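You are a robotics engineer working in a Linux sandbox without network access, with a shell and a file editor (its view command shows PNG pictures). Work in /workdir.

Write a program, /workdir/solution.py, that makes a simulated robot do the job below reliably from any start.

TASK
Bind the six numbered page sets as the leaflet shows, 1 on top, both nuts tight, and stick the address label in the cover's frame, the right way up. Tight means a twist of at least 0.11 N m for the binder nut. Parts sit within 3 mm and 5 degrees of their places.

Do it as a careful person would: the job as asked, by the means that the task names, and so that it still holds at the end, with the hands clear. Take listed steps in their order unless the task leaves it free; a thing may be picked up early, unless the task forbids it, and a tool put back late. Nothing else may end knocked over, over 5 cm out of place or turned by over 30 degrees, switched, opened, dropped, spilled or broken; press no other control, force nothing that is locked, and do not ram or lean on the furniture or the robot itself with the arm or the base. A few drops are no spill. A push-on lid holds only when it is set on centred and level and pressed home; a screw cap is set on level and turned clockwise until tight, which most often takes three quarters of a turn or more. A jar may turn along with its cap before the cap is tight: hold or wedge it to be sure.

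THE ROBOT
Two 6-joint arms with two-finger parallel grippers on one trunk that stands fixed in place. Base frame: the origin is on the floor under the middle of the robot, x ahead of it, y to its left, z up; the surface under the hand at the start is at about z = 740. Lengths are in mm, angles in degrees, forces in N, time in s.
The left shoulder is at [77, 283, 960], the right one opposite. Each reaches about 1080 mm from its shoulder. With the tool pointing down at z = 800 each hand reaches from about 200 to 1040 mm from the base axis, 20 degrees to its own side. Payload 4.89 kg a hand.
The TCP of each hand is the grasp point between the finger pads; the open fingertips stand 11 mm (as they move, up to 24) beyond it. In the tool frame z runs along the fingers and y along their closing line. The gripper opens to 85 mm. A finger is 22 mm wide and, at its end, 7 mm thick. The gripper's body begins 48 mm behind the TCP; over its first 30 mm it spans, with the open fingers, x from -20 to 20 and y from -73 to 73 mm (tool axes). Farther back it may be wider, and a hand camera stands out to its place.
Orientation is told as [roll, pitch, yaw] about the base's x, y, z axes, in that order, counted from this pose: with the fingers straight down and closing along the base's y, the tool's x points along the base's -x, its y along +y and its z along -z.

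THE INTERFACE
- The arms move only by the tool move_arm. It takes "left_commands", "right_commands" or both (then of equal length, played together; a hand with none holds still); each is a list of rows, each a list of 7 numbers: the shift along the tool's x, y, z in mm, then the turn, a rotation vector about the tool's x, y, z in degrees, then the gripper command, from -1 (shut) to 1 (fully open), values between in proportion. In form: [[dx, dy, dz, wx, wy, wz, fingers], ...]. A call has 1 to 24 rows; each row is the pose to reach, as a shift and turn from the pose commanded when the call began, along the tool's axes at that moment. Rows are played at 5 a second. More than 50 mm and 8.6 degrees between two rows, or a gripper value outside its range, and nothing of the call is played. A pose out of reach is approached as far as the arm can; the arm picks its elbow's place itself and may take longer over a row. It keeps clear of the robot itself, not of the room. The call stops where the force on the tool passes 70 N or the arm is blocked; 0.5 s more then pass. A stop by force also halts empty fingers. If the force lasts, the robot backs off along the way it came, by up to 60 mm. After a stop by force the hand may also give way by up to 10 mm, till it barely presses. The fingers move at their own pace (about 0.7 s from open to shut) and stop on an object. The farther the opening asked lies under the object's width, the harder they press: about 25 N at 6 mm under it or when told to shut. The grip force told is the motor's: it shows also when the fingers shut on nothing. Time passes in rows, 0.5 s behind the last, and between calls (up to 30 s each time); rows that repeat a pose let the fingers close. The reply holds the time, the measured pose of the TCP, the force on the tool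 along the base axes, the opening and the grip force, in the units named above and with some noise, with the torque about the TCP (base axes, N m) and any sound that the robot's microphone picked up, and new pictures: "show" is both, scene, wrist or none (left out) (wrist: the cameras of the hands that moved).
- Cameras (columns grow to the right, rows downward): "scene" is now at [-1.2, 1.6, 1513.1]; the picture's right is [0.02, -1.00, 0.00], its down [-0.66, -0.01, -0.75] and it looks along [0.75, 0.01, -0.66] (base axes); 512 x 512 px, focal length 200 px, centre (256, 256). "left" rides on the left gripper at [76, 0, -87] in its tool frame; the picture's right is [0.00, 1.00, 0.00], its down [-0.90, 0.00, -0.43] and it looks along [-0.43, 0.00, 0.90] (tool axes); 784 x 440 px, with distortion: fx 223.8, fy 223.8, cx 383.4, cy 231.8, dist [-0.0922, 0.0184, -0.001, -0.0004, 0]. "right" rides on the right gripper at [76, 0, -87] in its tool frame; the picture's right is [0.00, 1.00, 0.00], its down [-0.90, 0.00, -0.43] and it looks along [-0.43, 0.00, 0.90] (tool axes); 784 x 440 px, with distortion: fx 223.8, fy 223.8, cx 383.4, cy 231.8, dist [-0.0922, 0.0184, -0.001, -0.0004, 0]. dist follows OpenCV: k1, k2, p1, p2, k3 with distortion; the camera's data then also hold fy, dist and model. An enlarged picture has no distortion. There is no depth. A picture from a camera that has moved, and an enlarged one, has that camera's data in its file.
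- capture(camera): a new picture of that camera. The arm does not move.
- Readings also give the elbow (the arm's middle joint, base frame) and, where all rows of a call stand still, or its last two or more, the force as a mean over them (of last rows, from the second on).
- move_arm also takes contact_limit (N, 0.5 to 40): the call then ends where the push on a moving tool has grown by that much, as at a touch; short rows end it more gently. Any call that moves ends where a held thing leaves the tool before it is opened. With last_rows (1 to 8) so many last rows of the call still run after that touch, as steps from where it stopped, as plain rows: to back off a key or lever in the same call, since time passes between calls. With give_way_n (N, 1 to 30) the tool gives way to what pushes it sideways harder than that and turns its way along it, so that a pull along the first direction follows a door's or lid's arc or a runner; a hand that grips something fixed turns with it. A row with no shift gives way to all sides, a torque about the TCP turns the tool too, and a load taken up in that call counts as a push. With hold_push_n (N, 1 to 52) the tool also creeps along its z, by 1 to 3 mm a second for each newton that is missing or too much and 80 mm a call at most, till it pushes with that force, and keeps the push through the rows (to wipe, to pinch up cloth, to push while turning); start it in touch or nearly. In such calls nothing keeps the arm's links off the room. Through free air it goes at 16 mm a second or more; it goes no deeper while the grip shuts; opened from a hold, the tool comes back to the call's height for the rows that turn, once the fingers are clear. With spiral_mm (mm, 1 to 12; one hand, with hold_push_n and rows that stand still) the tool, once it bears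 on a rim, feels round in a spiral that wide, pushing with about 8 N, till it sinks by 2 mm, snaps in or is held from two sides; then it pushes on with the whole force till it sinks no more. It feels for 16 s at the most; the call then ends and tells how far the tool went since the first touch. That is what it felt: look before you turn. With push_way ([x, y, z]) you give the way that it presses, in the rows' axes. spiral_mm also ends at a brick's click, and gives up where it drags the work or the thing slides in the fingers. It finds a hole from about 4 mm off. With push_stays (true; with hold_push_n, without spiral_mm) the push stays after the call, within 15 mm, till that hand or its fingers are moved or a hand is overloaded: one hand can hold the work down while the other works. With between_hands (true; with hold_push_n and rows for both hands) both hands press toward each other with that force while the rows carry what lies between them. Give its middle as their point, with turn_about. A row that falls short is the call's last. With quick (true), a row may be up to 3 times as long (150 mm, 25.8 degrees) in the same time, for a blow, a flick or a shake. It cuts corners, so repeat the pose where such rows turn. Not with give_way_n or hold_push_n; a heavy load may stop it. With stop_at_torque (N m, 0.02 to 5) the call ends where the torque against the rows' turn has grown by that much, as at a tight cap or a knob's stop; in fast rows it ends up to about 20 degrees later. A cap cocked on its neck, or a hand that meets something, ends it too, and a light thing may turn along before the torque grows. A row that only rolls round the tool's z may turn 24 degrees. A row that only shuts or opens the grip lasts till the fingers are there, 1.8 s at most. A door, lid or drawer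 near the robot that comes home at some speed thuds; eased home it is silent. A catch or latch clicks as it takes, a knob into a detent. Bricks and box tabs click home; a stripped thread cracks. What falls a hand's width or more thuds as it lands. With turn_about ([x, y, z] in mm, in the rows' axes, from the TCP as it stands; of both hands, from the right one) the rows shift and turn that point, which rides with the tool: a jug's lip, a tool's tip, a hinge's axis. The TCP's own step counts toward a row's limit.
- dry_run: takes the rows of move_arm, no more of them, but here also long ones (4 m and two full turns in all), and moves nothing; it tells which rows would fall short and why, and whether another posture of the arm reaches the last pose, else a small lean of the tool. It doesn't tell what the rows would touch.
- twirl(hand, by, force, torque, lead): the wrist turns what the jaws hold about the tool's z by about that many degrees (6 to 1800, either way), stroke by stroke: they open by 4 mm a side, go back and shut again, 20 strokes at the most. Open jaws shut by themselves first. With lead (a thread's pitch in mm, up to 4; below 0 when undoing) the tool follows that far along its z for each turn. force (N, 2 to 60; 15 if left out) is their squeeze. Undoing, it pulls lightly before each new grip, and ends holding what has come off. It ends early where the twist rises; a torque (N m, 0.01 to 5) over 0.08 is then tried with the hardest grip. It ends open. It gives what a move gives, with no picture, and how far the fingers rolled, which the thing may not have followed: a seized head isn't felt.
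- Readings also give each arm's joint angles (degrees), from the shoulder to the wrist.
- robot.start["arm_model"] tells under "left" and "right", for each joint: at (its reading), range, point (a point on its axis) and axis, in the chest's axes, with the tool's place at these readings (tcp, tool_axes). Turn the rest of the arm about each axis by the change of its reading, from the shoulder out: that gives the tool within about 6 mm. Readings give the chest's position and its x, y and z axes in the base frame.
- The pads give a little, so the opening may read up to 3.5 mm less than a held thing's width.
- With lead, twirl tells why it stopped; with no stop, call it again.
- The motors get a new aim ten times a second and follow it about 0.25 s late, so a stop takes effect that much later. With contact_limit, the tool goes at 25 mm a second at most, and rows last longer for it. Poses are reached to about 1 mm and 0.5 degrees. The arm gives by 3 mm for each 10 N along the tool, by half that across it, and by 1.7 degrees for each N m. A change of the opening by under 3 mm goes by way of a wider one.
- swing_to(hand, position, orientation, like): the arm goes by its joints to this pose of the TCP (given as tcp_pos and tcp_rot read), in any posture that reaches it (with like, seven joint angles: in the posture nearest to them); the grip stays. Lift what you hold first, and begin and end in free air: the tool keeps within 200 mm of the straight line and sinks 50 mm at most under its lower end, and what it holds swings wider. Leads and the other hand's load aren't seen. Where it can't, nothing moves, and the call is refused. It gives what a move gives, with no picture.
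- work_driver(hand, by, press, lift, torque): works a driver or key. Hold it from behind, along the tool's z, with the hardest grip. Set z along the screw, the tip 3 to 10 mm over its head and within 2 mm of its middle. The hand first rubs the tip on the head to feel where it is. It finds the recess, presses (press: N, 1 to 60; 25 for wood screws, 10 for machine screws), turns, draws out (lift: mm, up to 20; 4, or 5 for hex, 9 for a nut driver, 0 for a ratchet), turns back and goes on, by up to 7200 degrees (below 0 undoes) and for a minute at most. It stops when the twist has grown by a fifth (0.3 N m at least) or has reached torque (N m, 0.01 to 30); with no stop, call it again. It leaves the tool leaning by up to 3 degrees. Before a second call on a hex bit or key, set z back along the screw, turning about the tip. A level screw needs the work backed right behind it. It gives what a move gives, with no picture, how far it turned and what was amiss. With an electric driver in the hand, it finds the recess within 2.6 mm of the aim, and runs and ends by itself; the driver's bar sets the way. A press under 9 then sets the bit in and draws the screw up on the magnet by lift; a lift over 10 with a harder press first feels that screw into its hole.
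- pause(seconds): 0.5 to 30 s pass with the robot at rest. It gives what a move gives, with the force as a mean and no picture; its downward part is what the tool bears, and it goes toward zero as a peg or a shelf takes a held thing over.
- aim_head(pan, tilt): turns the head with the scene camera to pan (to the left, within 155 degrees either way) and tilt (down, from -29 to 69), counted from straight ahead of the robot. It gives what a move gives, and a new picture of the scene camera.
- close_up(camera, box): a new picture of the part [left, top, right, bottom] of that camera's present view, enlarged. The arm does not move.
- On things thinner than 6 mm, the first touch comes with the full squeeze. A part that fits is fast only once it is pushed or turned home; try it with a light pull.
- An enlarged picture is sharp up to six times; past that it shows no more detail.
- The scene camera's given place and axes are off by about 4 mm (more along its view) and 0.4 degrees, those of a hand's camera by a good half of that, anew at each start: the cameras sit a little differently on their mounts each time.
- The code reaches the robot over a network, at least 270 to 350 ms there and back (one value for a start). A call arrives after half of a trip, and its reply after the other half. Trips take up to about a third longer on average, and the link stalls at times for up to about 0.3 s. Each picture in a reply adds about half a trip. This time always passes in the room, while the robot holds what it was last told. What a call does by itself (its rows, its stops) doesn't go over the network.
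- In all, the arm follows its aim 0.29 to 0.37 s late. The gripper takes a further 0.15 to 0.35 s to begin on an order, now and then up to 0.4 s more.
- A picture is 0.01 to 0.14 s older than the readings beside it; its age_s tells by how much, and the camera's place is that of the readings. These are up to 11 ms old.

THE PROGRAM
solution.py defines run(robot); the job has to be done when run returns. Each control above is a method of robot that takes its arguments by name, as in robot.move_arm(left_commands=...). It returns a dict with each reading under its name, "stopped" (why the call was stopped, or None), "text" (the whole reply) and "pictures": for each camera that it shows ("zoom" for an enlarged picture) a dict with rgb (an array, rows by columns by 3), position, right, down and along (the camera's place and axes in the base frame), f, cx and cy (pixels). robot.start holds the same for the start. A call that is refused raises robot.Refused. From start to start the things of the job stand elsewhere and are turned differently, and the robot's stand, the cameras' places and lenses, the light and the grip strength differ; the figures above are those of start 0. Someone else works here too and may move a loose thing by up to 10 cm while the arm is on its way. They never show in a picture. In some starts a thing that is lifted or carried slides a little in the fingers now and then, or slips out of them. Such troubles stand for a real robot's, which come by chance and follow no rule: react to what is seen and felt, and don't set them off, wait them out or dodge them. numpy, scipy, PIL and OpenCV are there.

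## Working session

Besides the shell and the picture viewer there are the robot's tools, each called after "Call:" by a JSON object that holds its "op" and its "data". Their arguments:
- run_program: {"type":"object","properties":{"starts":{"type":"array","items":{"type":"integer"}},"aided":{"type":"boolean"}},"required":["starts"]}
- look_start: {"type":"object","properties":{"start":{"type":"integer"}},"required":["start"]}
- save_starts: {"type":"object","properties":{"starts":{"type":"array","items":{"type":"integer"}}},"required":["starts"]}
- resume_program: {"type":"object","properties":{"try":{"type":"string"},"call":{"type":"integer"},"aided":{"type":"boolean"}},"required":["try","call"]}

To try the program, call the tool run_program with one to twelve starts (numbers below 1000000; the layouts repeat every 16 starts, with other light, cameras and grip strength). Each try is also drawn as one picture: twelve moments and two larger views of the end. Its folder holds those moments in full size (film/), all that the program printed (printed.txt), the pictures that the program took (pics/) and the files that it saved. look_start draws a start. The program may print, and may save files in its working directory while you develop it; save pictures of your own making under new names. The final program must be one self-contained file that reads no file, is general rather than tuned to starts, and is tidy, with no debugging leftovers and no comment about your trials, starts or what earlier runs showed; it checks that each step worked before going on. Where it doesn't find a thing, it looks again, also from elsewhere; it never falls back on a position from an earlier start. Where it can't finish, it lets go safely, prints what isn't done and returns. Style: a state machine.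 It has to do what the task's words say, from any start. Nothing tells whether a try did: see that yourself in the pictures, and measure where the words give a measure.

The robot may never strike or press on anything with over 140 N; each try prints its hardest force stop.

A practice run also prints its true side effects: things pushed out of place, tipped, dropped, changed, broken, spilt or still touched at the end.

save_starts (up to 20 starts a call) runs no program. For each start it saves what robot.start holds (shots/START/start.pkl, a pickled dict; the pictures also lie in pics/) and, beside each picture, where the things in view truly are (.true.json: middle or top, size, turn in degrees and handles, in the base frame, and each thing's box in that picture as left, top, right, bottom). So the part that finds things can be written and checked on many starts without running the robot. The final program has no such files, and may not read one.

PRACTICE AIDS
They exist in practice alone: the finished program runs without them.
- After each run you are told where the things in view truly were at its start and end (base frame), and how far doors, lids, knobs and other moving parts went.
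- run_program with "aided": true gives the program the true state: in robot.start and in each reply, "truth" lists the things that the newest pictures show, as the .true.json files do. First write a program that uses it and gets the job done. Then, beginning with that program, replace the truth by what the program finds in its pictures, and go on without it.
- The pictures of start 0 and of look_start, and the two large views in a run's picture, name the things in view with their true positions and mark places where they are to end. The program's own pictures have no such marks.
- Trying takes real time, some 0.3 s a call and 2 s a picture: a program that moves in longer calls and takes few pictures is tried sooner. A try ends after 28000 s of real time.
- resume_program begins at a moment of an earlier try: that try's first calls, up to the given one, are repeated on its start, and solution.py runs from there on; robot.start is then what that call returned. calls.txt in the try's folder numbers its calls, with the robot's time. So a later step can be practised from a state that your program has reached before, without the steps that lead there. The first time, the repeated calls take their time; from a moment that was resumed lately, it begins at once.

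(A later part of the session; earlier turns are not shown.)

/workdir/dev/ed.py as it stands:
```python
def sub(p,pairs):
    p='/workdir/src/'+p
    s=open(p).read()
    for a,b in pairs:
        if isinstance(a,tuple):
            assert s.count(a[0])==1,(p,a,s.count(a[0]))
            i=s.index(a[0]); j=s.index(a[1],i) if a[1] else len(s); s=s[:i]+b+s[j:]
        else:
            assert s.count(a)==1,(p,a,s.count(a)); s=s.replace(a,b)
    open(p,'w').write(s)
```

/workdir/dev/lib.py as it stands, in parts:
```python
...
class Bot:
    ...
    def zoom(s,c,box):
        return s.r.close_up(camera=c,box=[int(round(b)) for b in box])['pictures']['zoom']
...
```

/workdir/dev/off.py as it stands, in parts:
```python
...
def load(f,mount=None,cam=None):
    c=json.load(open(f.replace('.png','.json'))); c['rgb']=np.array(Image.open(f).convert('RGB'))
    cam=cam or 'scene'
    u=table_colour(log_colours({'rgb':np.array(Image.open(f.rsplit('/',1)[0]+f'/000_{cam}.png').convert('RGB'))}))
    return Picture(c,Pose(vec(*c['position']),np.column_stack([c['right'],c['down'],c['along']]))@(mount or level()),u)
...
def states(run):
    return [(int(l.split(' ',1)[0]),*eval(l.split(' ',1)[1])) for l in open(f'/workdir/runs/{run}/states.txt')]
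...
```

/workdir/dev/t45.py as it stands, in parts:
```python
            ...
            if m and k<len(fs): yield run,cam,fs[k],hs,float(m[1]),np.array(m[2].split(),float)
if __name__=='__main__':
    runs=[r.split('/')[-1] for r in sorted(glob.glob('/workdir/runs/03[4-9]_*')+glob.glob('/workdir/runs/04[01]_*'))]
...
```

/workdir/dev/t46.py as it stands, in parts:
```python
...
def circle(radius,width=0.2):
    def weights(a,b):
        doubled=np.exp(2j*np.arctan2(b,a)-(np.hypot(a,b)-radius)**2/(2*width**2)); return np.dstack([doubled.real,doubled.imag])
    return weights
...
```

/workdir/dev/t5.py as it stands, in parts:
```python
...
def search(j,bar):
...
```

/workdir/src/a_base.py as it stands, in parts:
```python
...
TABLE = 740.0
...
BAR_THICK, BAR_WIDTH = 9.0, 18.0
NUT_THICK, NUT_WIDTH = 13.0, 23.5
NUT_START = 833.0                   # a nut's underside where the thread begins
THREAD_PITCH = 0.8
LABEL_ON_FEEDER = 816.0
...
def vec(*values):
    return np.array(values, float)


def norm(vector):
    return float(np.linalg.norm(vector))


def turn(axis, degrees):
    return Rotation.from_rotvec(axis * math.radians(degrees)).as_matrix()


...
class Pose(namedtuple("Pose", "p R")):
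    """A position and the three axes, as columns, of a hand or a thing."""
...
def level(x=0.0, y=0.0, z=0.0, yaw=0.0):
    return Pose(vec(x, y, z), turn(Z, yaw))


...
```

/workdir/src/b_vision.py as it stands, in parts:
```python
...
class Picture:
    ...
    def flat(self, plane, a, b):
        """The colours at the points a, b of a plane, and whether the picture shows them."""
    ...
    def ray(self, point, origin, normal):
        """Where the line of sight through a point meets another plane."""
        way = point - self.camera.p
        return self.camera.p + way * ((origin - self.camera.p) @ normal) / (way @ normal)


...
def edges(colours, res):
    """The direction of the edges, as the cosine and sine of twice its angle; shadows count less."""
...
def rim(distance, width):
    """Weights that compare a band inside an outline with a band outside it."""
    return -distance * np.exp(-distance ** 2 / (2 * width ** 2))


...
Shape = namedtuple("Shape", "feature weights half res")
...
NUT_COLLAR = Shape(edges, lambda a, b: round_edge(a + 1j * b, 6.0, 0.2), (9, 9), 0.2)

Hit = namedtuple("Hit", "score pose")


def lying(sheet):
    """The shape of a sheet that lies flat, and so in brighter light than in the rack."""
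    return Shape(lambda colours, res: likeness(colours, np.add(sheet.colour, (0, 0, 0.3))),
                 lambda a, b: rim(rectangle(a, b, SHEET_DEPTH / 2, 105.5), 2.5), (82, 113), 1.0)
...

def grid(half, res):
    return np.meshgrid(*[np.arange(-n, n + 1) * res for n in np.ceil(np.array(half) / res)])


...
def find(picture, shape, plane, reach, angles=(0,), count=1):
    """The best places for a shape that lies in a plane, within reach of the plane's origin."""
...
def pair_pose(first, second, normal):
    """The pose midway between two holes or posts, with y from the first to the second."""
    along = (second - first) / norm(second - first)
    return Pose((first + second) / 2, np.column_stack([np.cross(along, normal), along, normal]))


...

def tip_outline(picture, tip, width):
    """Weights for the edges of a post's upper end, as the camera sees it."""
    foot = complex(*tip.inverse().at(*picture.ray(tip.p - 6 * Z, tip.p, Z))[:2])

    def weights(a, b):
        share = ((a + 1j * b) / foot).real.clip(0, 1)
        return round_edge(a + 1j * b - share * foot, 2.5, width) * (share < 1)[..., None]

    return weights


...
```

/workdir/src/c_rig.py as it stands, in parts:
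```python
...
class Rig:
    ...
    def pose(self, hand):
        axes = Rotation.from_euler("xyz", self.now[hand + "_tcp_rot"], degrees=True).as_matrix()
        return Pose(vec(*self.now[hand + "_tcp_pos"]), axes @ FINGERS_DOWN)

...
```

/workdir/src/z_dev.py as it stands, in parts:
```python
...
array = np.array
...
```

```bash
cd /workdir; python3 - <<'E'
import glob,re
from collections import Counter
C=Counter()
for d in sorted(glob.glob('runs/045*')):
    L=open(d+'/log.txt').read().split('\n'); out=[]; last=None
    for i,l in enumerate(L):
        if '# DROPPED' in l:
            j=i
            while '# LANDED' not in L[j] and j<len(L)-1: j+=1
            T=[x for x in L[i-3:j] if 'T binder nut' in x]
            if T:
                m=re.search(r'\((.*)\) (\S+) (\d+)',T[-1]); t=int(m.group(3)); out.append(t); C[round(t/10)*10]+=1
            else: out.append('?')
        if '# collar' in l: out.append('c%.1f'%float(l.split()[-1]))
        if 'RIGHTING' in l: out.append('R')
        if '# SETBACK' in l: out.append('['+l[12:50]+']')
        if '# drag' in l: out.append('DRAG')
    print(d[-3:],*out)
print(C)
E
```

```text
130 c0.4 0 c0.4 38 c0.4 0 c0.4 0 c0.4 180 c0.4 [ the nut is out of reach] c0.4 [ the nut is out of reach] c0.4 [ the nut is out of reach] c0.4 [ the nut is out of reach]
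131 c0.4 [ the nut is not between the fingers] c0.4 0 c0.4 90 c0.4 0 c0.4 180 c2.1 [ the nut has been moved] c2.1 [ the nut has been moved] c2.1 [ the nut has been moved] c2.0 [ the nut has been moved] c2.1 [ the nut has been moved] c2.1 [ the nut has been moved] c2.1 [ the nut has been moved] c2.0 [ the nut has been moved] c2.1 [ the nut has been moved] c2.1 [ the nut has been moved]
132 c0.4 0 c0.3 180 c1.9 [ the nut has been moved] c0.4 0 c0.4 90 c1.9 [ the nut has been moved] c1.9 [ the nut has been moved] c1.9 [ the nut has been moved] c1.9 [ the nut has been moved] c1.9 [ the nut has been moved] c1.9 [ the nut has been moved] c1.9 [ the nut has been moved] c1.8 [ the nut has been moved] c1.9 [ the nut has been moved] c1.9 [ the nut has been moved] c1.9 [ the nut has been moved] c1.9 [ the nut has been moved]
133 c0.3 0 c0.4 180 c1.9 [ the nut has been moved] c1.9 [ the nut has been moved] c1.9 [ the nut has been moved] c1.9 [ the nut has been moved] c1.8 [ the nut has been moved] c1.8 [ the nut has been moved] c1.8 [ the nut has been moved] c1.8 [ the nut has been moved] c1.8 [ the nut has been moved] c1.9 [ the nut has been moved] c0.3 0 c1.8 [ the nut has been moved] c1.9 [ the nut has been moved] c1.8 [ the nut has been moved] c1.9 [ the nut has been moved]
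134 c0.4 0 c0.4 0 c0.4 0 c0.4 0 c0.4 180 c2.1 [ the nut has been moved] c2.2 [ the nut has been moved] c2.1 [ the nut has been moved] c2.2 [ the nut has been moved] c2.1 [ the nut has been moved] c2.2 [ the nut has been moved] c2.2 [ the nut has been moved] c2.2 [ the nut has been moved] c2.2 [ the nut has been moved] c2.2 [ the nut has been moved] c2.2 [ the nut has been moved] c2.2 [ the nut has been moved]
136 c0.4 180 c0.4 180 c2.1 R c0.4 180 c2.1 [ the nut has been moved] c2.1 [ the nut has been moved] c2.1 [ the nut has been moved] c2.1 [ the nut has been moved] c2.1 [ the nut has been moved] c2.1 [ the nut has been moved] c2.1 [ the nut has been moved] c2.1 [ the nut has been moved] c2.1 [ the nut has been moved] c2.1 [ the nut has been moved] c2.1 [ the nut has been moved]
139 c0.4 0 c0.4 0 c0.4 0 c0.4 90 c0.4 0 c0.4 0 c0.4 0 c0.4 180 c2.2 R c0.4 0 c0.4 180 c2.1 [ the nut has been moved]
140 c0.4 0 c0.4 180 c0.4 180 c2.0 [ the nut has been moved] c2.2 [ the nut has been moved] c2.0 [ the nut has been moved] c2.2 [ the nut has been moved] c2.1 [ the nut has been moved] c2.2 [ the nut has been moved] c2.0 [ the nut has been moved] c2.0 [ the nut has been moved] c2.0 [ the nut has been moved] c2.2 [ the nut has been moved] c2.0 [ the nut has been moved] c2.0 [ the nut has been moved] c2.0 [ the nut has been moved] c2.0 [ the nut has been moved]
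Counter({0: 21, 180: 12, 90: 3, 40: 1})
```

```bash
cd /workdir; for s in 131 133 134 140; do grep -m2 -B9 'has been moved' runs/045_start$s/log.txt | grep -v 'T \(red\|or\|ye\|gr\|bl\|pu\|fr\|ad\|cl\|po\|la\)' | cut -c1-170 | head -10; echo; done; grep -B22 -m1 'out of reach' runs/045_start130/log.txt | cut -c1-170
```

```text
   # collar 2.071
163 261.7 pause 
164 261.7 close_up right [711.2, -143.8, 858.5] [14.6, 22.9, -123.7]
165 269.1 r 5 [687.1, -182.2, 912.7] [0.2, 56.1, -142.1] F [-0.8, 0.1, 0.3] T [0.0, -0.01, -0.01] w 38.2 0.0 
166 270.8 r 3 [684.7, -179.9, 818.8] [-0.1, 56.2, -142.3] F [0.2, 0.2, -0.1] T [0.01, -0.02, 0.01] w 38.2 0.2 
167 272.1 pause 
168 272.1 close_up right [684.4, -180.0, 818.9] [-0.1, 56.1, -142.3]
   # hole 0.348
   # nut 1.657 [ 758.76 -124.74  751.  ] None None
!! SETBACK pick_nut the nut has been moved

   # collar 1.859
94 153.0 pause 
95 153.0 close_up right [641.3, -31.8, 856.7] [14.1, 23.1, -113.4]
96 157.7 r 15 [684.8, -0.4, 913.4] [0.3, -0.2, 3.7] F [-0.2, -1.3, 0.8] T [0.03, -0.03, 0.01] w 38.4 0.1 
97 159.3 r 3 [685.7, 0.3, 819.5] [-0.2, -0.2, 4.1] F [-0.6, 0.9, 0.6] T [-0.01, 0.0, -0.02] w 38.4 0.0 
98 160.7 pause 
99 160.7 close_up right [685.8, 0.3, 819.7] [-0.2, -0.2, 4.1]
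   # hole 0.326
   # nut 1.885 [682.56  -1.64 751.  ] None None
!! SETBACK pick_nut the nut has been moved

   # collar 2.126
166 256.6 pause 
167 256.6 close_up right [569.8, -178.9, 853.8] [14.2, 23.1, -121.8]
168 262.0 r 19 [601.0, -157.5, 918.6] [-0.1, -10.2, 26.2] F [-0.2, 0.0, 0.6] T [-0.01, 0.0, -0.03] w 37.5 0.1 
169 263.7 r 4 [600.2, -156.7, 822.8] [-0.1, -10.0, 25.5] F [0.1, 0.2, 0.7] T [0.04, 0.0, 0.01] w 37.5 0.1 
170 265.1 pause 
171 265.1 close_up right [600.3, -156.8, 822.9] [-0.1, -10.1, 25.5]
   # hole 0.28
   # nut 1.774 [ 610.1  -155.71  751.  ] None None
!! SETBACK pick_nut the nut has been moved

   # collar 2.047
118 190.7 pause 
119 190.7 close_up right [569.5, -302.0, 854.5] [14.5, 23.3, -134.0]
120 196.1 r 19 [614.1, -294.3, 916.3] [0.0, -9.7, 12.7] F [-0.6, -0.6, -0.1] T [0.05, 0.01, 0.03] w 37.6 0.1 
121 197.6 r 3 [612.4, -294.4, 821.1] [0.0, -10.0, 12.6] F [0.2, -0.3, -0.3] T [0.0, 0.0, -0.01] w 37.6 0.0 
122 198.9 pause 
123 198.9 close_up right [612.3, -294.4, 821.4] [-0.1, -10.1, 12.6]
   # hole 0.307
   # nut 1.894 [ 623.83 -293.61  751.  ] None None
!! SETBACK pick_nut the nut has been moved

   # hole 0.023
   # nut 1.636 [678.77 -52.53 751.  ] None None
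183 302.0 r 19 [660.6, -59.8, 865.9] [0.1, -9.1, 30.9] F [0.0, -0.1, 0.3] T [0.01, -0.02, -0.03] w 85.2 0.3 
184 303.2 pause 
185 303.2 close_up right [660.6, -59.7, 866.0] [0.1, -9.1, 30.8]
   # hole 0.019
   # nut 1.642 [677.38 -51.76 751.  ] None None
186 307.3 r 13 [559.7, -421.7, 1218.5] [0.0, -0.2, -0.1] F [0.4, -0.1, 0.3] T [-0.05, -0.04, 0.0] w 85.2 0.0 
187 312.9 l 22 [933.7, 78.7, 1021.9] [12.2, 20.4, -171.3] F [1.1, 0.2, -0.3] T [-0.02, 0.01, 0.01] w 85.1 0.0 
188 314.2 pause 
189 314.2 close_up left [933.5, 79.1, 1022.1] [12.3, 20.4, -171.2]
   # candidate 1.649 [915.69  32.16 749.1 ] 0.0
190 316.4 l 4 [863.6, 62.3, 892.8] [14.5, 23.3, -171.3] F [0.1, 0.0, 0.4] T [-0.01, -0.01, 0.04] w 85.1 0.0 
191 317.7 pause 
192 317.7 close_up left [863.5, 62.3, 892.6] [14.5, 23.2, -171.3]
   # hole 0.787
   # nut 1.669 [917.53  31.79 751.  ] [916.97  32.76 753.  ] 0.0
193 319.5 pause 
194 319.5 close_up left [863.5, 62.3, 892.6] [14.5, 23.2, -171.3]
   # collar 0.402
195 321.2 pause 
196 321.2 close_up left [863.5, 62.3, 892.6] [14.5, 23.2, -171.3]
!! SETBACK pick_nut the nut is out of reach
```

```bash
cd /workdir; for s in 131 132 139; do echo == $s; awk '/T binder nut .* 90 \[/{f=1} f' runs/045_start$s/log.txt | grep -v 'T \(red\|or\|ye\|gr\|bl\|pu\|fr\|ad\|cl\|po\|la\)' | grep 'candidate\|# nut\|hole\|T binder\|close_up [rl]' | head -12 | cut -c1-150; done; ls runs/045_start131/pics | head -20; ls runs/045_start131/pics | wc -l; cat dev/off.py
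```

```text
== 131
      T binder nut (629.0, -97.0, 751.0) -115.0 90 [735.0, 767.0]
104 170.7 close_up right [678.9, -137.9, 930.2] [0.1, -39.8, 26.3]
   # candidate 1.911 [ 819.56 -177.37  749.1 ] 0.0
112 182.4 close_up right [769.4, -197.1, 857.0] [14.5, 23.1, -129.5]
   # hole 0.91
   # nut 1.915 [ 814.99 -176.84  751.  ] [ 815.1  -176.71  753.  ] 0.0
114 184.2 close_up right [769.4, -197.1, 857.0] [14.5, 23.1, -129.5]
116 186.1 close_up right [769.4, -197.1, 857.0] [14.5, 23.1, -129.5]
120 195.5 close_up right [814.7, -174.1, 817.8] [0.2, -0.1, 62.8]
   # hole 0.88
   # nut 1.877 [ 814.56 -176.97  751.  ] [ 814.51 -177.33  753.  ] 62.859
      T binder nut (815.0, -177.0, 747.0) 124.0 1 [740.0, 753.0]
== 132
      T binder nut (654.0, -180.0, 751.0) -167.0 90 [736.0, 767.0]
149 236.9 close_up right [640.1, -248.6, 927.4] [0.3, 0.0, 17.2]
   # candidate 1.67 [ 693.77 -144.12  749.1 ] 0.0
157 248.2 close_up right [645.8, -165.2, 855.5] [14.3, 23.2, -123.6]
   # hole 0.712
   # nut 1.895 [ 692.86 -145.78  751.  ] [ 693.29 -145.84  753.  ] 0.0
159 250.3 close_up right [645.8, -165.2, 855.5] [14.3, 23.2, -123.6]
161 252.2 close_up right [645.8, -165.1, 855.5] [14.3, 23.2, -123.6]
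165 260.9 close_up right [693.6, -145.4, 821.6] [-0.3, 0.0, 23.3]
   # hole 0.303
   # nut 1.872 [ 691.57 -146.57  751.  ] None None
   # candidate 1.656 [ 693.8  -144.03  749.1 ] 0.0
== 139
      T binder nut (894.0, -272.0, 751.0) 74.0 90 [735.0, 767.0]
131 210.9 close_up right [779.1, -311.3, 929.9] [-0.2, -10.3, -51.1]
   # candidate 1.977 [ 724.4  -235.37  749.1 ] 0.0
139 222.8 close_up right [674.9, -248.5, 854.6] [14.1, 22.7, -131.7]
   # hole 0.92
   # nut 1.9 [ 719.63 -234.06  751.  ] [ 719.61 -233.63  753.  ] 0.0
141 224.8 close_up right [674.9, -248.5, 854.6] [14.1, 22.7, -131.7]
143 226.8 close_up right [674.9, -248.5, 854.6] [14.1, 22.7, -131.7]
147 235.4 close_up right [710.4, -237.2, 820.7] [0.1, -10.0, 15.7]
   # hole 0.937
   # nut 1.882 [ 719.9  -233.79  751.  ] [ 718.9  -233.86  753.  ] 15.777
      T binder nut (720.0, -233.0, 747.0) -53.0 0 [740.0, 753.0]
000_left.json
000_left.png
000_right.json
000_right.png
000_scene.json
000_scene.png
004_scene.json
004_scene.png
005_zoom.json
005_zoom.png
006_zoom.json
006_zoom.png
007_zoom.json
007_zoom.png
008_zoom.json
008_zoom.png
009_zoom.json
009_zoom.png
010_zoom.json
010_zoom.png
290
import sys,glob,json
exec(''.join(open('/workdir/src/'+f).read() for f in('a_base.py','b_vision.py','c_rig.py','d_job.py')))
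from truth import L
from PIL import Image
np.set_printoptions(precision=2,suppress=True,linewidth=200)
def NOTE(*a): print('  #',*a)
def load(f,mount=None,cam=None):
    c=json.load(open(f.replace('.png','.json'))); c['rgb']=np.array(Image.open(f).convert('RGB'))
    cam=cam or 'scene'
    u=table_colour(log_colours({'rgb':np.array(Image.open(f.rsplit('/',1)[0]+f'/000_{cam}.png').convert('RGB'))}))
    return Picture(c,Pose(vec(*c['position']),np.column_stack([c['right'],c['down'],c['along']]))@(mount or level()),u)
def zooms(run):
    """[(state, camera, file)]"""
    fs=sorted(glob.glob(f'/workdir/runs/{run}/pics/*zoom.png')); out=[]; st=None
    for l in open(f'/workdir/runs/{run}/log.txt'):
        if l.startswith('=='): st=l.split()[1]
        elif 'close_up' in l and len(out)<len(fs): out.append((st,l.split()[3],fs[len(out)]))
    return out
array=np.array; float32=np.float32
def states(run):
    return [(int(l.split(' ',1)[0]),*eval(l.split(' ',1)[1])) for l in open(f'/workdir/runs/{run}/states.txt')]
def lay(run): return L[int(run.split('start')[1])%16]
```

```bash
cd /workdir/dev; cat > t49.py <<'E'
from off import *
import re
def nutpics(runs):
    """(run, file, cam, [nut truths]) for each hand zoom"""
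    out=[]
    for run in runs:
        fs=sorted(glob.glob(f'/workdir/runs/{run}/pics/*zoom.png')); k=-1; nuts=[]; pend=None
        for l in open(f'/workdir/runs/{run}/log.txt'):
            if 'T binder nut' in l:
                m=re.search(r'\((.*)\) (\S+) (\d+)',l); p=vec(*eval(m.group(1))); t=(p,float(m.group(2)),int(m.group(3)))
                if len(nuts)<2 and (not nuts or norm(nuts[0][0]-p)>30): nuts.append(t)
                else: nuts[int(np.argmin([norm((n[0]-p)[:2])-(100 if n[0][2]>757 else 0) for n in nuts]))]=t
                if pend: pend[3][:]=nuts
            elif re.match(r'\d+ ',l):
                pend=None
                if 'close_up' in l:
                    k+=1
                    if k<len(fs): pend=(run,fs[k],l.split()[3],list(nuts)); out.append(pend)
    return out
if __name__=='__main__':
    tiles=[]
    for run,f,cam,nuts in nutpics([d.split('/')[-1] for d in sorted(glob.glob('/workdir/runs/045*'))]+['044_start114']):
        if cam=='scene': continue
        for p,yaw,t in nuts:
            if 20<t<160 and p[2]<753:
                pic=load(f,cam=cam); c,sh=pic.flat(level(*p),*grid((25,25),0.25))
                if sh.all() and norm(pic.camera.p-p)<330:
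                    im=(np.exp(c+4.4)-10).clip(0,255).astype(np.uint8).copy()
                    cv2.putText(im,f'{run[-3:]} t{t} y{yaw:.0f} d{norm(pic.camera.p-p):.0f}',(2,12),0,0.4,(255,255,0)); tiles.append(im)
    print(len(tiles)); tiles=tiles[::max(1,len(tiles)//18)][:18]
    tiles+=[tiles[0]*0]*(-len(tiles)%6)
    Image.fromarray(np.vstack([np.hstack(tiles[i:i+6]) for i in range(0,len(tiles),6)])).save('/tmp/rim.png')
E
timeout 300 python3 t49.py
```

```text
17
```

View /tmp/rim.png

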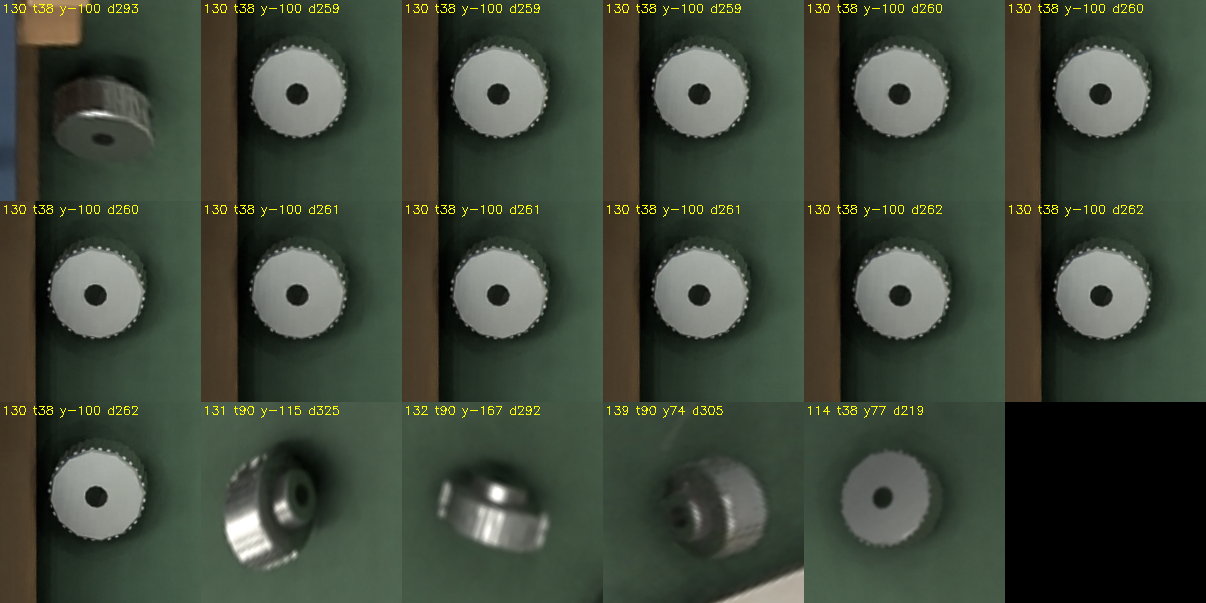

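```bash
cd /workdir/dev; cat > t50.py <<'E'
from t49 import *
import pickle,time
POST=[(0,6.5,[0]),(180,6.5,[0]),(38,9.0,range(0,360,20)),(90,11.2,range(0,360,15))]
def nut_drawing(axes,res=0.25):
    def weights(a,b):
        drawing=np.zeros(a.shape+(3,),np.float32)
        ring=np.array([turn(Z,angle)@X for angle in range(0,360,10)])
        up=np.sign(axes[2,2])
        def paint(shade,radius,*heights):
            points=np.vstack([(radius*ring+h*Z)@axes[:2].T for h in heights])
            cv2.fillConvexPoly(drawing,cv2.convexHull(np.int32(16*((points-(a[0,0],b[0,0]))/res))),(shade,)*3,shift=4)
        for k,(radius,heights) in enumerate([(6,(-6.5,-2.5)),(R,(-2.5,6.5))][::int(up)]):
            paint(4*k+2,radius,*heights); paint(4*k+4,radius,up*max(up*vec(*heights)))
        paint(10,RH,up*6.5)
        return edges(drawing,res)
    return Shape(edges,weights,(16,16),res)
R,RH=11.4,2.7
def posture_scores(pic,p):
    eye=pic.camera.p-p; zz=eye/norm(eye); xx=np.cross(pic.camera.R[:,1],-zz); xx/=norm(xx)
    view=Pose(p,np.column_stack([xx,np.cross(zz,xx),zz])); out={}
    for tilt,h,heads in POST:
        hits=[(find(pic,nut_drawing(view.R.T@turn(Z,hd)@turn(Y,tilt)),view,7)[0],hd) for hd in heads]
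        hit,hd=max(hits,key=lambda x:x[0].score)
        out[tilt]=(round(hit.score,2),hd,pic.ray(hit.pose.p,vec(0,0,740+h),Z))
    return out
if __name__=='__main__':
    runs=[d.split('/')[-1] for d in sorted(glob.glob('/workdir/runs/04[45]*'))]
    seen=set(); data=[]
    for run,f,cam,nuts in nutpics(runs):
        if cam=='scene': continue
        c=json.load(open(f.replace('.png','.json')))
        for p,yaw,t in nuts:
            l=np.array([c['right'],c['down'],c['along']])@(p-c['position']); u=vec(c['cx'],c['cy'])+c['f']*l[:2]/l[2]
            key=(run,tuple(p),tuple(np.round(vec(*c['position'])/30)))
            if p[2]<753 and norm(l)<330 and (u>40).all() and (u<(744,400)).all() and key not in seen and (c['f']>600 or 20<t<160):
                seen.add(key); data.append((f,cam,p,yaw,t))
    print(len(data),Counter(round(d[4],-1) for d in data)); pickle.dump(data,open('/tmp/nutdata.pkl','wb'))
    k=Counter()
    for f,cam,p,yaw,t in data:
        k[round(t,-1)]+=1
        if k[round(t,-1)]%(6 if t<5 else 3 if t>170 else 1): continue
        pic=load(f,cam=cam); t0=time.time(); o=posture_scores(pic,p+vec(1,-1,0)); b=max(o,key=lambda k:o[k][0]); e=pic.camera.p-p
        print(f.split('start')[1][:3],'t',t,'yaw',yaw,'el %.0f d %.0f'%(math.degrees(math.asin(e[2]/norm(e))),norm(e)),{k:v[0] for k,v in o.items()},'OK' if abs(b-t)<5 else 'WRONG',o[b][1],(o[b][2]-p)[:2].round(1),round(time.time()-t0,1),flush=True)
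E
timeout 550 python3 t50.py
```

```text
135 Counter({0: 97, 180: 30, 90: 5, 40: 3})
114 t 38 yaw 77.0 el 76 d 219 {0: 1.3, 180: 0.83, 38: 1.48, 90: 0.89} OK 180 [-2.4 -0.5] 1.1
118 t 0 yaw -107.0 el 50 d 254 {0: 1.35, 180: 0.78, 38: 1.15, 90: 0.87} OK 0 [ 2.  -0.7] 1.1
121 t 180 yaw -127.0 el 77 d 223 {0: 1.52, 180: 1.55, 38: 1.18, 90: 1.04} OK 0 [ 0.6 -1.3] 1.1
121 t 180 yaw -126.0 el 77 d 221 {0: 1.36, 180: 1.58, 38: 1.13, 90: 0.83} OK 0 [ 0.1 -1.3] 1.1
125 t 0 yaw -40.0 el 78 d 221 {0: 1.66, 180: 0.97, 38: 1.07, 90: 0.78} OK 0 [ 2.  -0.1] 1.1
130 t 0 yaw 69.0 el 55 d 180 {0: 1.59, 180: 0.83, 38: 1.18, 90: 1.07} OK 0 [-0.4  2.4] 0.9
130 t 38 yaw -100.0 el 60 d 293 {0: 0.64, 180: 0.49, 38: 1.42, 90: 1.07} OK 100 [-0.2  2.9] 1.1
130 t 0 yaw 82.0 el 56 d 179 {0: 1.66, 180: 0.88, 38: 1.1, 90: 0.99} OK 0 [-1.7  2.8] 1.1
130 t 38 yaw -100.0 el 76 d 259 {0: 1.36, 180: 0.88, 38: 1.74, 90: 0.91} OK 100 [-0.6 -4.3] 1.2
131 t 0 yaw 172.0 el 78 d 223 {0: 1.5, 180: 0.8, 38: 1.12, 90: 0.67} OK 0 [ 3.2 -1.8] 1.1
131 t 90 yaw -115.0 el 62 d 224 {0: 0.41, 180: 0.39, 38: 0.51, 90: 0.81} OK 150 [-4.4  0.5] 0.9
131 t 0 yaw 123.0 el 78 d 223 {0: 1.47, 180: 0.83, 38: 1.11, 90: 0.74} OK 0 [ 3. -1.] 1.0
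131 t 90 yaw -115.0 el 54 d 325 {0: 0.63, 180: 0.6, 38: 0.75, 90: 1.14} OK 150 [-5.7  1.2] 0.9
131 t 180 yaw -139.0 el 56 d 223 {0: 1.14, 180: 1.39, 38: 1.23, 90: 0.98} OK 0 [ 2.4 -1.1] 0.9
132 t 0 yaw 84.0 el 77 d 223 {0: 1.45, 180: 0.77, 38: 1.11, 90: 0.67} OK 0 [0.9 1.2] 1.2
132 t 180 yaw -42.0 el 65 d 177 {0: 1.13, 180: 1.34, 38: 1.11, 90: 0.86} OK 0 [-1.5  0.2] 1.1
132 t 90 yaw -167.0 el 65 d 292 {0: 0.58, 180: 0.43, 38: 0.72, 90: 0.85} OK 285 [-2.   5.1] 1.2
132 t 90 yaw -167.0 el 75 d 220 {0: 0.44, 180: 0.44, 38: 0.62, 90: 1.19} OK 105 [0.7 1. ] 1.2
133 t 0 yaw 125.0 el 77 d 222 {0: 1.63, 180: 0.96, 38: 1.16, 90: 0.88} OK 0 [-0.2 -2. ] 1.1
134 t 0 yaw -107.0 el 78 d 220 {0: 1.2, 180: 0.79, 38: 1.0, 90: 0.63} OK 0 [-2.9 -2.4] 1.1
134 t 0 yaw 9.0 el 76 d 219 {0: 1.4, 180: 0.8, 38: 1.19, 90: 0.6} OK 0 [-2.6 -1.2] 1.1
134 t 180 yaw -68.0 el 78 d 220 {0: 1.44, 180: 1.48, 38: 1.14, 90: 0.85} OK 0 [-2.7 -1.4] 1.2
136 t 0 yaw -102.0 el 78 d 221 {0: 1.6, 180: 0.92, 38: 1.18, 90: 0.77} OK 0 [ 3.5 -0.1] 1.1
136 t 180 yaw -63.0 el 76 d 223 {0: 1.41, 180: 1.54, 38: 1.06, 90: 0.8} OK 0 [2.5 0.5] 1.1
139 t 0 yaw -34.0 el 56 d 177 {0: 1.36, 180: 0.7, 38: 1.08, 90: 1.2} OK 0 [ 0.4 -0.5] 1.1
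139 t 0 yaw 162.0 el 77 d 221 {0: 1.53, 180: 0.8, 38: 1.12, 90: 0.7} OK 0 [-0.1  1.2] 1.2
139 t 90 yaw 74.0 el 55 d 305 {0: 0.59, 180: 0.34, 38: 0.72, 90: 1.02} OK 165 [4.  0.8] 1.2
139 t 0 yaw -20.0 el 77 d 222 {0: 1.46, 180: 0.8, 38: 1.02, 90: 0.7} OK 0 [0.  1.5] 1.2
139 t 180 yaw -35.0 el 77 d 223 {0: 1.26, 180: 1.32, 38: 1.2, 90: 0.79} OK 0 [0.7 0.9] 1.0
139 t 0 yaw 148.0 el 78 d 220 {0: 1.56, 180: 0.82, 38: 1.09, 90: 0.79} OK 0 [0.1 0.7] 1.0
139 t 180 yaw -124.0 el 57 d 177 {0: 1.22, 180: 1.5, 38: 1.24, 90: 0.94} OK 0 [0.4 0.1] 1.1
140 t 0 yaw 29.0 el 77 d 221 {0: 1.64, 180: 0.95, 38: 1.05, 90: 0.8} OK 0 [ 1.  -5.5] 0.9
140 t 180 yaw -14.0 el 76 d 223 {0: 1.32, 180: 1.57, 38: 1.04, 90: 0.81} OK 0 [-0.  -6.4] 0.9
140 t 180 yaw 62.0 el 56 d 179 {0: 1.54, 180: 1.68, 38: 1.27, 90: 0.85} OK 0 [2.3 3.7] 1.0
```

```bash
cd /workdir/dev; cat > e3.py <<'E'
from ed import sub
sub('a_base.py',[
('NUT_THICK, NUT_WIDTH = 13.0, 23.5\n','NUT_THICK, NUT_WIDTH = 13.0, 23.5\nNUT_MIDDLE = {0: 6.5, 38: 9.0, 90: 11.2, 180: 6.5}      # its height for each tilt at which a nut can lie\n'),
])
sub('b_vision.py',[
('''Hit = namedtuple("Hit", "score pose")
''','''Hit = namedtuple("Hit", "score pose")

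# The ways in which a nut can lie: flat, leaning on its collar or standing on its rim.
NUT_LIES = [Pose((TABLE + NUT_MIDDLE[tilt]) * Z, turn(Z, heading) @ turn(Y, tilt))
            for tilt, step in ((0, 360), (38, 20), (90, 15)) for heading in range(0, 360, step)]
'''),
('''def grid(half, res):''','''def drawn_nut(axes):
    """The shape of a nut with these axes, seen from above."""
    ring = np.array([turn(Z, angle) @ X for angle in range(0, 360, 10)])
    up, res = 1 if axes[2, 2] > 0 else -1, 0.25
    layers = [(6.0, -6.5, -2.5), (6.0, -6.5 if up < 0 else -2.5)], [(11.4, -2.5, 6.5), (11.4, -2.5 if up < 0 else 6.5)]

    def weights(a, b):
        drawing = np.zeros((*a.shape, 3), np.float32)
        for shade, (radius, *heights) in enumerate(sum(layers[::up], []) + [(2.7, 6.5 * up)], 1):
            points = np.vstack([(radius * ring + height * Z) @ axes[:2].T for height in heights])
            outline = cv2.convexHull(np.int32((points - (a[0, 0], b[0, 0])) * 16 / res))
            cv2.fillConvexPoly(drawing, outline, (2 * shade,) * 3, shift=4)
        return edges(drawing, res)

    return Shape(edges, weights, (16, 16), res)


def grid(half, res):'''),
('''def tip_outline(''','''def find_nut(picture, point, lies):
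    """The likeliest of some ways for a nut to lie near a point, with the pose of its middle."""
    back = (picture.camera.p - point) / norm(picture.camera.p - point)
    across = np.cross(back, picture.camera.R[:, 1])
    view = pair_pose(point - across, point + across, back)
    hit, lie = max(((find(picture, drawn_nut(view.R.T @ lie.R), view, 7)[0], lie) for lie in lies),
                   key=lambda pair: pair[0].score)
    nut = Pose(picture.ray(hit.pose.p, lie.p, Z), lie.R)
    if lie is NUT_LIES[0] and find(picture, NUT_COLLAR, nut @ level(z=NUT_THICK / 2), 3)[0].score > 1.3:
        nut = Pose(nut.p, turn(Y, 180))
    return Hit(hit.score, nut)


def tip_outline('''),
])
E
python3 e3.py
cat > t51.py <<'E'
from off import *
import re,time
def cases(run):
    fs=sorted(glob.glob(f'/workdir/runs/{run}/pics/*zoom.png')); k=-1; S=states(run); mount=S[-1][3]['mount']; nuts=[]; T=[]
    lines=open(f'/workdir/runs/{run}/log.txt').read().split('\n'); last=None
    for i,l in enumerate(lines):
        if 'T binder nut' in l:
            m=re.search(r'\((.*)\) (\S+) (\d+)',l); T.append((vec(*eval(m.group(1))),int(m.group(3))))
        if re.match(r'\d+ [\d.]+ [lr] ',l): w=float(l.split(' w ')[1].split()[0])
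        if re.match(r'\d+ ',l) and 'close_up' in l: k+=1; cam=l.split()[3]; last=l
        m=re.match(r'\s+# nut ([\d.]+) \[(.*?)\] (None|\[.*?\])',l)
        if m and k<len(fs):
            rough=vec(*map(float,m.group(2).split())); ex=None if m.group(3)=='None' else vec(*map(float,m.group(3)[1:-1].split()))
            t=[x for x in T if norm((x[0]-rough)[:2])<14 and x[0][2]<753]
            yield fs[k],cam,mount[cam],float(m.group(1)),rough,ex,(t[-1] if t else None),w<60
if __name__=='__main__':
  for pat in sys.argv[1:]:
    for d in sorted(glob.glob('/workdir/runs/'+pat)):
        seen=set()
        for f,cam,mount,rs,rough,ex,t,second in cases(d.split('/')[-1]):
            key=(tuple((rough/8).round()),second)
            if key in seen: continue
            seen.add(key)
            pic=load(f,mount,cam); e=pic.camera.p-rough
            lies=NUT_LIES if not second else [Pose(NUT_LIES[0].p,turn(Y,180))] if t and t[1]>170 else NUT_LIES[:1]
            h=find_nut(pic,rough,lies); tilt=round(math.degrees(math.acos(h.pose.R[2,2].clip(-1,1))))
            print(d[-12:],'2nd' if second else '1st','el %.0f'%math.degrees(math.asin(e[2]/norm(e))),'rough %.2f'%rs,'score %.2f'%h.score,'tilt',tilt,'true',t and t[1],'dhole',None if ex is None else round(norm((h.pose.p-ex)[:2]),1),'dtrue',t and round(norm((h.pose.p-t[0])[:2]),1),flush=True)
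E
(timeout 560 python3 t51.py '037*' '044*' > /tmp/a.txt 2>&1 & timeout 560 python3 t51.py '045*' '039*' > /tmp/b.txt 2>&1; wait)
cat > t52.py <<'E'
import numpy as np
R=[l.split() for f in('/tmp/a.txt','/tmp/b.txt') for l in open(f)]
print(len(R))
bad=[r for r in R if len(r)<16]; print(bad[:5]); R=[r for r in R if len(r)>=16]
for v in('1st','2nd'):
    G=[r for r in R if r[1]==v and r[11]!='None']
    print(v,len(G),'score',np.percentile([float(r[7]) for r in G],[0,5,50]),'dtrue',np.percentile([float(r[15]) for r in G],[50,95,100]),'dhole',np.percentile([float(r[13]) for r in G if r[13]!='None'],[50,95,100]))
    for r in G:
        if abs(int(r[9])-int(r[11]))>5 or float(r[7])<1.1 or float(r[15])>2: print('  ',*r)
print('false:')
for r in R:
    if r[11]=='None': print('  ',*r[:10])
E
python3 t52.py
```

```text
80
[['Traceback', '(most', 'recent', 'call', 'last):'], ['File', '"/workdir/dev/t51.py",', 'line', '20,', 'in', '<module>'], ['for', 'f,cam,mount,rs,rough,ex,t,second', 'in', "cases(d.split('/')[-1]):"], ['~~~~~^^^^^^^^^^^^^^^^^^'], ['File', '"/workdir/dev/t51.py",', 'line', '4,', 'in', 'cases']]
1st 28 score [1.2   1.335 1.625] dtrue [1.    3.185 4.   ] dhole [0.9   2.655 3.   ]
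   /037_start16 1st el 77 rough 1.99 score 1.68 tilt 0 true 0 dhole 1.6 dtrue 2.1
   /037_start16 1st el 77 rough 1.87 score 1.65 tilt 0 true 0 dhole 1.5 dtrue 2.2
   044_start112 1st el 75 rough 1.87 score 1.23 tilt 180 true 180 dhole 3.0 dtrue 4.0
   044_start112 1st el 75 rough 1.87 score 1.20 tilt 180 true 180 dhole 2.9 dtrue 3.5
   044_start112 1st el 76 rough 1.90 score 1.60 tilt 0 true 0 dhole 2.2 dtrue 2.6
2nd 24 score [1.49  1.536 1.715] dtrue [0.8 1.3 1.6] dhole [0.8   1.185 1.2  ]
false:
```

```bash
cd /workdir/dev; tail -4 /tmp/b.txt; grep -c . /tmp/a.txt; tail -3 /tmp/a.txt; cat > t53.py <<'E'
from t51 import *
tiles=[]
for run in ('044_start112','037_start16'):
  for f,cam,mount,rs,rough,ex,t,second in list(cases(run))[:3]:
    pic=load(f,mount,cam); h=find_nut(pic,rough,NUT_LIES[:1]); print(ex,h.pose.p,t,mount.p)
    c,sh=pic.flat(level(*h.pose.p[:2],753),*grid((20,20),0.16)); im=(np.exp(c+4.4)-10).clip(0,255).astype(np.uint8).copy()
    cv2.circle(im,(125,125),int(11.4/.16),(255,0,0)); cv2.circle(im,(125,125),int(2.7/.16),(255,0,0)); tiles.append(im)
Image.fromarray(np.hstack(tiles)).save('/tmp/rim.png')
E
python3 t53.py
```

```text
  File "<string>", line 1
    ('pick_nut', {'posts': Pose(p=array([872.327483,  49.654613, 834.3     ]), R=array([[ 0.999999, -0.001139,  0.      ],        [ 0.001139,  0.999999,  0.      ],        [ 0.      ,  0.      ,  1.      ]])), 'rack': Pose(p=array([690.831358, 339.274529, 802.      ]), R=array([[ 1.      ,  0.000184,  0.      ],        [-0.000184,  1.      ,  0.      ],        [ 0.      ,  0.      ,  1.      ]])), 'slots': [3, 1, 4, 0, 5, 2, 6], 'frame': None, 'grasp': None, 'overturned': False, 'calibrated': True, 'sheets_on': 7, 'bar_on': True, 'turned': {}, 'loose': [], 'label_laid': False, 'label_on': False, 'did':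 True, 'labels': <function pick_sheet.<locals>.<lambda> at 0x7f813e56fc40>}, {'table': {'scene': array([4.234107, 4.41884 , 4.189655], dtype=float32), 'right': array([4.110874, 4.317488, 4.094345], dtype=float32), 'left': array([4.234107, 4.430817, 4.204693], dtype=float32)}, 'mount': {'left': Pose(p=array([-2.314481, -0.653873, -3.869533]), R=array([[ 0.999996, -0.000099, -0.002797],        [ 0.000109,  0.999993,  0.003648],        [ 0.002797, -0.003648,  0.999989]])), 'right': Pose(p=array([-2.057532, -1.6484  ,  1.378228]), R=array([[ 1.      ,  0.000424, -0.000427],        [-0.000422,  0.999995,  0.00327 ],        [ 0.000428, -0.00327 ,  0.999995]]))}, 'head_shift': array([0.418803, 9.134129, 0.      ]), 'opening': {'left': 85.0, 'right': 85.0}, 'aim': {'left': Pose(p=array([ 559.82,  420.  , 1219.76]), R=array([[-0.999999,  0.001046,  0.001048],        [ 0.001047,  0.999999,  0.000521],        [-0.001048,  0.000522, -0.999999]])), 'right': Pose(p=array([ 559.82, -420.24, 1219.91]), R=array([[-0.999998,  0.000521,  0.002095],        [ 0.000522,  1.      ,  0.000521],        [-0.002095,  0.000522, -0.999998]]))}, 'obstacles': {'cradle': Box(pose=Pose(p=array([841.827502,  49.619868, 774.      ]), R=array([[ 0.999999, -0.001139,  0.      ],        [ 0.001139,  0.999999,  0.      ],        [ 0.      ,  0.      ,  1.      ]])), half=array([ 59.5, 122. ,  34. ])), 'stack': Box(pose=Pose(p=array([802.327528,  49.574871, 807.65    ]), R=array([[ 0.999999, -0.001139,  0.      ],        [ 0.001139,  0.999999,  0.      ],        [ 0.      ,  0.      ,  1.      ]])), half=array([ 84.  , 107.  ,  12.65])), 'posts': Box(pose=Pose(p=array([872.327483,  49.654613, 791.5     ]), R=array([[ 0.999999, -0.001139,  0.      ],        [ 0.001139,  0.999999,  0.      ],        [ 0.      ,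  0.      ,  1.      ]])), half=array([12. , 54. , 51.5])), 'leaflet': Box(pose=Pose(p=array([1087.587986,  -36.647919,  868.      ]), R=array([[ 0.928123, -0.156434,  0.337809],        [ 0.147   ,  0.987688,  0.053504],        [-0.34202 ,  0.      ,  0.939693]])), half=array([ 15., 215., 145.])), 'rack': Box(pose=Pose(p=array([790.831357, 339.256088, 838.      ]), R=array([[ 1.      ,  0.000184,  0.      ],        [-0.000184,  1.      ,  0.      ],        [ 0.      ,  0.      ,  1.      ]])), half=array([130., 108.,  98.])), 'feeder': Box(pose=Pose(p=array([ 906.404296, -336.188296,  778.      ]), R=array([[ 0.99863 ,  0.052336,  0.      ],        [-0.052336,  0.99863 ,  0.      ],        [ 0.      ,  0.      ,  1.      ]])), half=array([63., 62., 38.])), 'label': Box(pose=Pose(p=array([ 857.471449, -333.623834,  816.      ]), R=array([[ 0.99863 ,  0.052336,  0.      ],        [-0.052336,  0.99863 ,  0.      ],        [ 0.      ,  0.      ,  1.      ]])), half=array([36., 52.,  2.]))}, 'lens': {'scene': {'position': array([  -1.4,    0.1, 1512.6]), 'right': array([ 0.0013, -1.    ,  0.    ]), 'down': array([-0.6682, -0.0008, -0.744 ]), 'along': array([ 0.744 ,  0.0009, -0.6682]), 'f': 201.8, 'cx': 256.0, 'cy': 256.0, 'age_s': 0.089, 'rgb': (512, 512, 3)}, 'right': {'position': array([ 533.9,  -97.4, 1154.1]), 'right': array([ 0.0023,  1.    , -0.0003]), 'down': array([ 0.9026, -0.0019,  0.4305]), 'along': array([ 0.4305, -0.0013, -0.9026]), 'f': 223.8, 'cx': 383.4, 'cy': 231.8, 'fy': 223.8, 'dist': array([-0.0922,  0.0184, -0.001 , -0.0004,  0.    ]), 'model': 'radial', 'age_s': 0.105, 'rgb': (440, 784, 3)}, 'left': {'position': array([ 462.2,  382.4, 1144. ]), 'right': array([ 0.0025,  1.    , -0.0008]), 'down': array([ 0.9025, -0.0019,  0.4306]), 'along': array([ 0.4306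, -0.0019, -0.9025]), 'f': 223.8, 'cx': 383.4, 'cy': 231.8, 'fy': 223.8, 'dist': array([-0.0922,  0.0184, -0.001 , -0.0004,  0.    ]), 'model': 'radial', 'age_s': 0.079, 'rgb': (440, 784, 3)}}})
                                                                                                                                                                                                                                                                                                                                                                                                                                                                                                                                                                                                                                                  ^
SyntaxError: invalid syntax
66
    ('recover', {'posts': Pose(p=array([872.444347,  49.8379  , 834.3     ]), R=array([[ 0.999958,  0.009194,  0.      ],        [-0.009194,  0.999958,  0.      ],        [ 0.      ,  0.      ,  1.      ]])), 'rack': Pose(p=array([690.291126, 339.701651, 802.      ]), R=array([[ 1.      ,  0.000832,  0.      ],        [-0.000832,  1.      ,  0.      ],        [ 0.      ,  0.      ,  1.      ]])), 'slots': [3, 1, 4, 0, 5, 2, 6], 'frame': None, 'grasp': None, 'calibrated': True, 'sheets_on': 0, 'bar_on': False, 'turned': {}, 'loose': [], 'label_laid': False, 'label_on': False, 'did': True, 'candidates': <function pick_sheet.<locals>.near at 0x7f26a337bc40>}, {'table': {'scene': array([4.143135, 4.356709, 4.174387], dtype=float32), 'right': array([4.110874, 4.317488, 4.127134], dtype=float32), 'left': array([4.369448, 4.59512 , 4.406719], dtype=float32)}, 'mount': {'left': Pose(p=array([ 1.396347,  1.545466, -0.078386]), R=array([[ 0.999999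,  0.000056, -0.001214],        [-0.000053,  0.999997,  0.0024  ],        [ 0.001214, -0.0024  ,  0.999996]])), 'right': Pose(p=array([ 1.19219, -0.89411, -0.84293]), R=array([[ 0.999999,  0.001218, -0.001185],        [-0.001226,  0.999974, -0.007164],        [ 0.001177,  0.007166,  0.999974]]))}, 'head_shift': array([ 4.267466, -4.132098,  0.      ]), 'opening': {'left': 85.0, 'right': 0}, 'aim': {'left': Pose(p=array([ 559.88,  419.79, 1220.27]), R=array([[-1.      ,  0.000522,  0.000525],        [ 0.000523,  0.999999,  0.001047],        [-0.000524,  0.001047, -0.999999]])), 'right': Pose(p=array([ 781.75166 , -150.778908,  769.879926]), R=array([[ 0.799454, -0.155087, -0.580363],        [-0.126008, -0.987901,  0.090414],        [-0.587362,  0.000849, -0.809324]]))}, 'obstacles': {'cradle': Box(pose=Pose(p=array([841.945636,  50.118304, 774.      ]), R=array([[ 0.999958,  0.009194,  0.      ],        [-0.009194,  0.999958,  0.      ],        [ 0.      ,  0.      ,  1.      ]])), half=array([ 59.5, 122. ,  34. ])), 'stack': Box(pose=Pose(p=array([802.447305,  50.481451, 807.65    ]), R=array([[ 0.999958,  0.009194,  0.      ],        [-0.009194,  0.999958,  0.      ],        [ 0.      ,  0.      ,  1.      ]])), half=array([ 84.  , 107.  ,  12.65])), 'posts': Box(pose=Pose(p=array([872.444347,  49.8379  , 791.5     ]), R=array([[ 0.999958,  0.009194,  0.      ],        [-0.009194,  0.999958,  0.      ],        [ 0.      ,  0.      ,  1.      ]])), half=array([12. , 54. , 51.5])), 'leaflet': Box(pose=Pose(p=array([1081.981545,  -20.344618,  868.      ]), R=array([[ 0.925417, -0.173648,  0.336824],        [ 0.163176,  0.984808,  0.059391],        [-0.34202 ,  0.      ,  0.939693]])), half=array([ 15., 215., 145.])), 'rack': Box(pose=Pose(p=array([790.291091, 339.618431, 838.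      ]), R=array([[ 1.      ,  0.000832,  0.      ],        [-0.000832,  1.      ,  0.      ],        [ 0.      ,  0.      ,  1.      ]])), half=array([130., 108.,  98.])), 'feeder': Box(pose=Pose(p=array([ 906.187947, -335.827064,  778.      ]), R=array([[ 0.99863 ,  0.052336,  0.      ],        [-0.052336,  0.99863 ,  0.      ],        [ 0.      ,  0.      ,  1.      ]])), half=array([63., 62., 38.])), 'label': Box(pose=Pose(p=array([ 857.255099, -333.262602,  816.      ]), R=array([[ 0.99863 ,  0.052336,  0.      ],        [-0.052336,  0.99863 ,  0.      ],        [ 0.      ,  0.      ,  1.      ]])), half=array([36., 52.,  2.]))}, 'wipe': <function pick_sheet.<locals>.wiping at 0x7f268d79db20>, 'lens': {'scene': {'position': array([  -1.4,    0.1, 1512.6]), 'right': array([ 0.0014, -1.    ,  0.    ]), 'down': array([-0.6682, -0.001 , -0.744 ]), 'along': array([ 0.744 ,  0.0011, -0.6682]), 'f': 243.2, 'cx': 256.0, 'cy': 256.0, 'age_s': 0.047, 'rgb': (512, 512, 3)}, 'right': {'position': array([ 477.5,  -89.9, 1149.6]), 'right': array([0.0014, 1.    , 0.0013]), 'down': array([ 0.9031, -0.0019,  0.4295]), 'along': array([ 0.4295,  0.0006, -0.9031]), 'f': 223.8, 'cx': 383.4, 'cy': 231.8, 'fy': 223.8, 'dist': array([-0.0922,  0.0184, -0.001 , -0.0004,  0.    ]), 'model': 'radial', 'age_s': 0.045, 'rgb': (440, 784, 3)}, 'left': {'position': array([ 490.6,  445. , 1122.5]), 'right': array([0.0014, 1.    , 0.0004]), 'down': array([ 0.9032, -0.0014,  0.4292]), 'along': array([ 0.4292, -0.0002, -0.9032]), 'f': 223.8, 'cx': 383.4, 'cy': 231.8, 'fy': 223.8, 'dist': array([-0.0922,  0.0184, -0.001 , -0.0004,  0.    ]), 'model': 'radial', 'age_s': 0.049, 'rgb': (440, 784, 3)}}})
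                                                                                                                                                                                                                                                                                                                                                                                                                                                                                                                                                                                                                                 ^
SyntaxError: invalid syntax
[ 714.65 -233.7   753.  ] [ 712.89 -232.52  746.5 ] (array([ 714., -234.,  746.]), 0) [0. 0. 0.]
[ 706.4  -230.14  753.  ] [ 703.86 -228.45  746.5 ] (array([ 707., -231.,  747.]), 180) [0. 0. 0.]
[ 771.48 -226.81  753.  ] [ 769.01 -225.21  746.5 ] (array([ 772., -227.,  746.]), 180) [0. 0. 0.]
[ 714.41 -233.86  753.  ] [ 714.79 -232.59  746.5 ] (array([ 714., -234.,  746.]), 0) [ 0.68  2.43 -1.05]
[ 713.76 -234.66  753.  ] [ 713.43 -234.13  746.5 ] (array([ 714., -234.,  746.]), 0) [ 0.68  2.43 -1.05]
[ 956.31 -253.55  753.  ] [ 956.84 -252.07  746.5 ] (array([ 956., -254.,  746.]), 0) [ 0.68  2.43 -1.05]
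```

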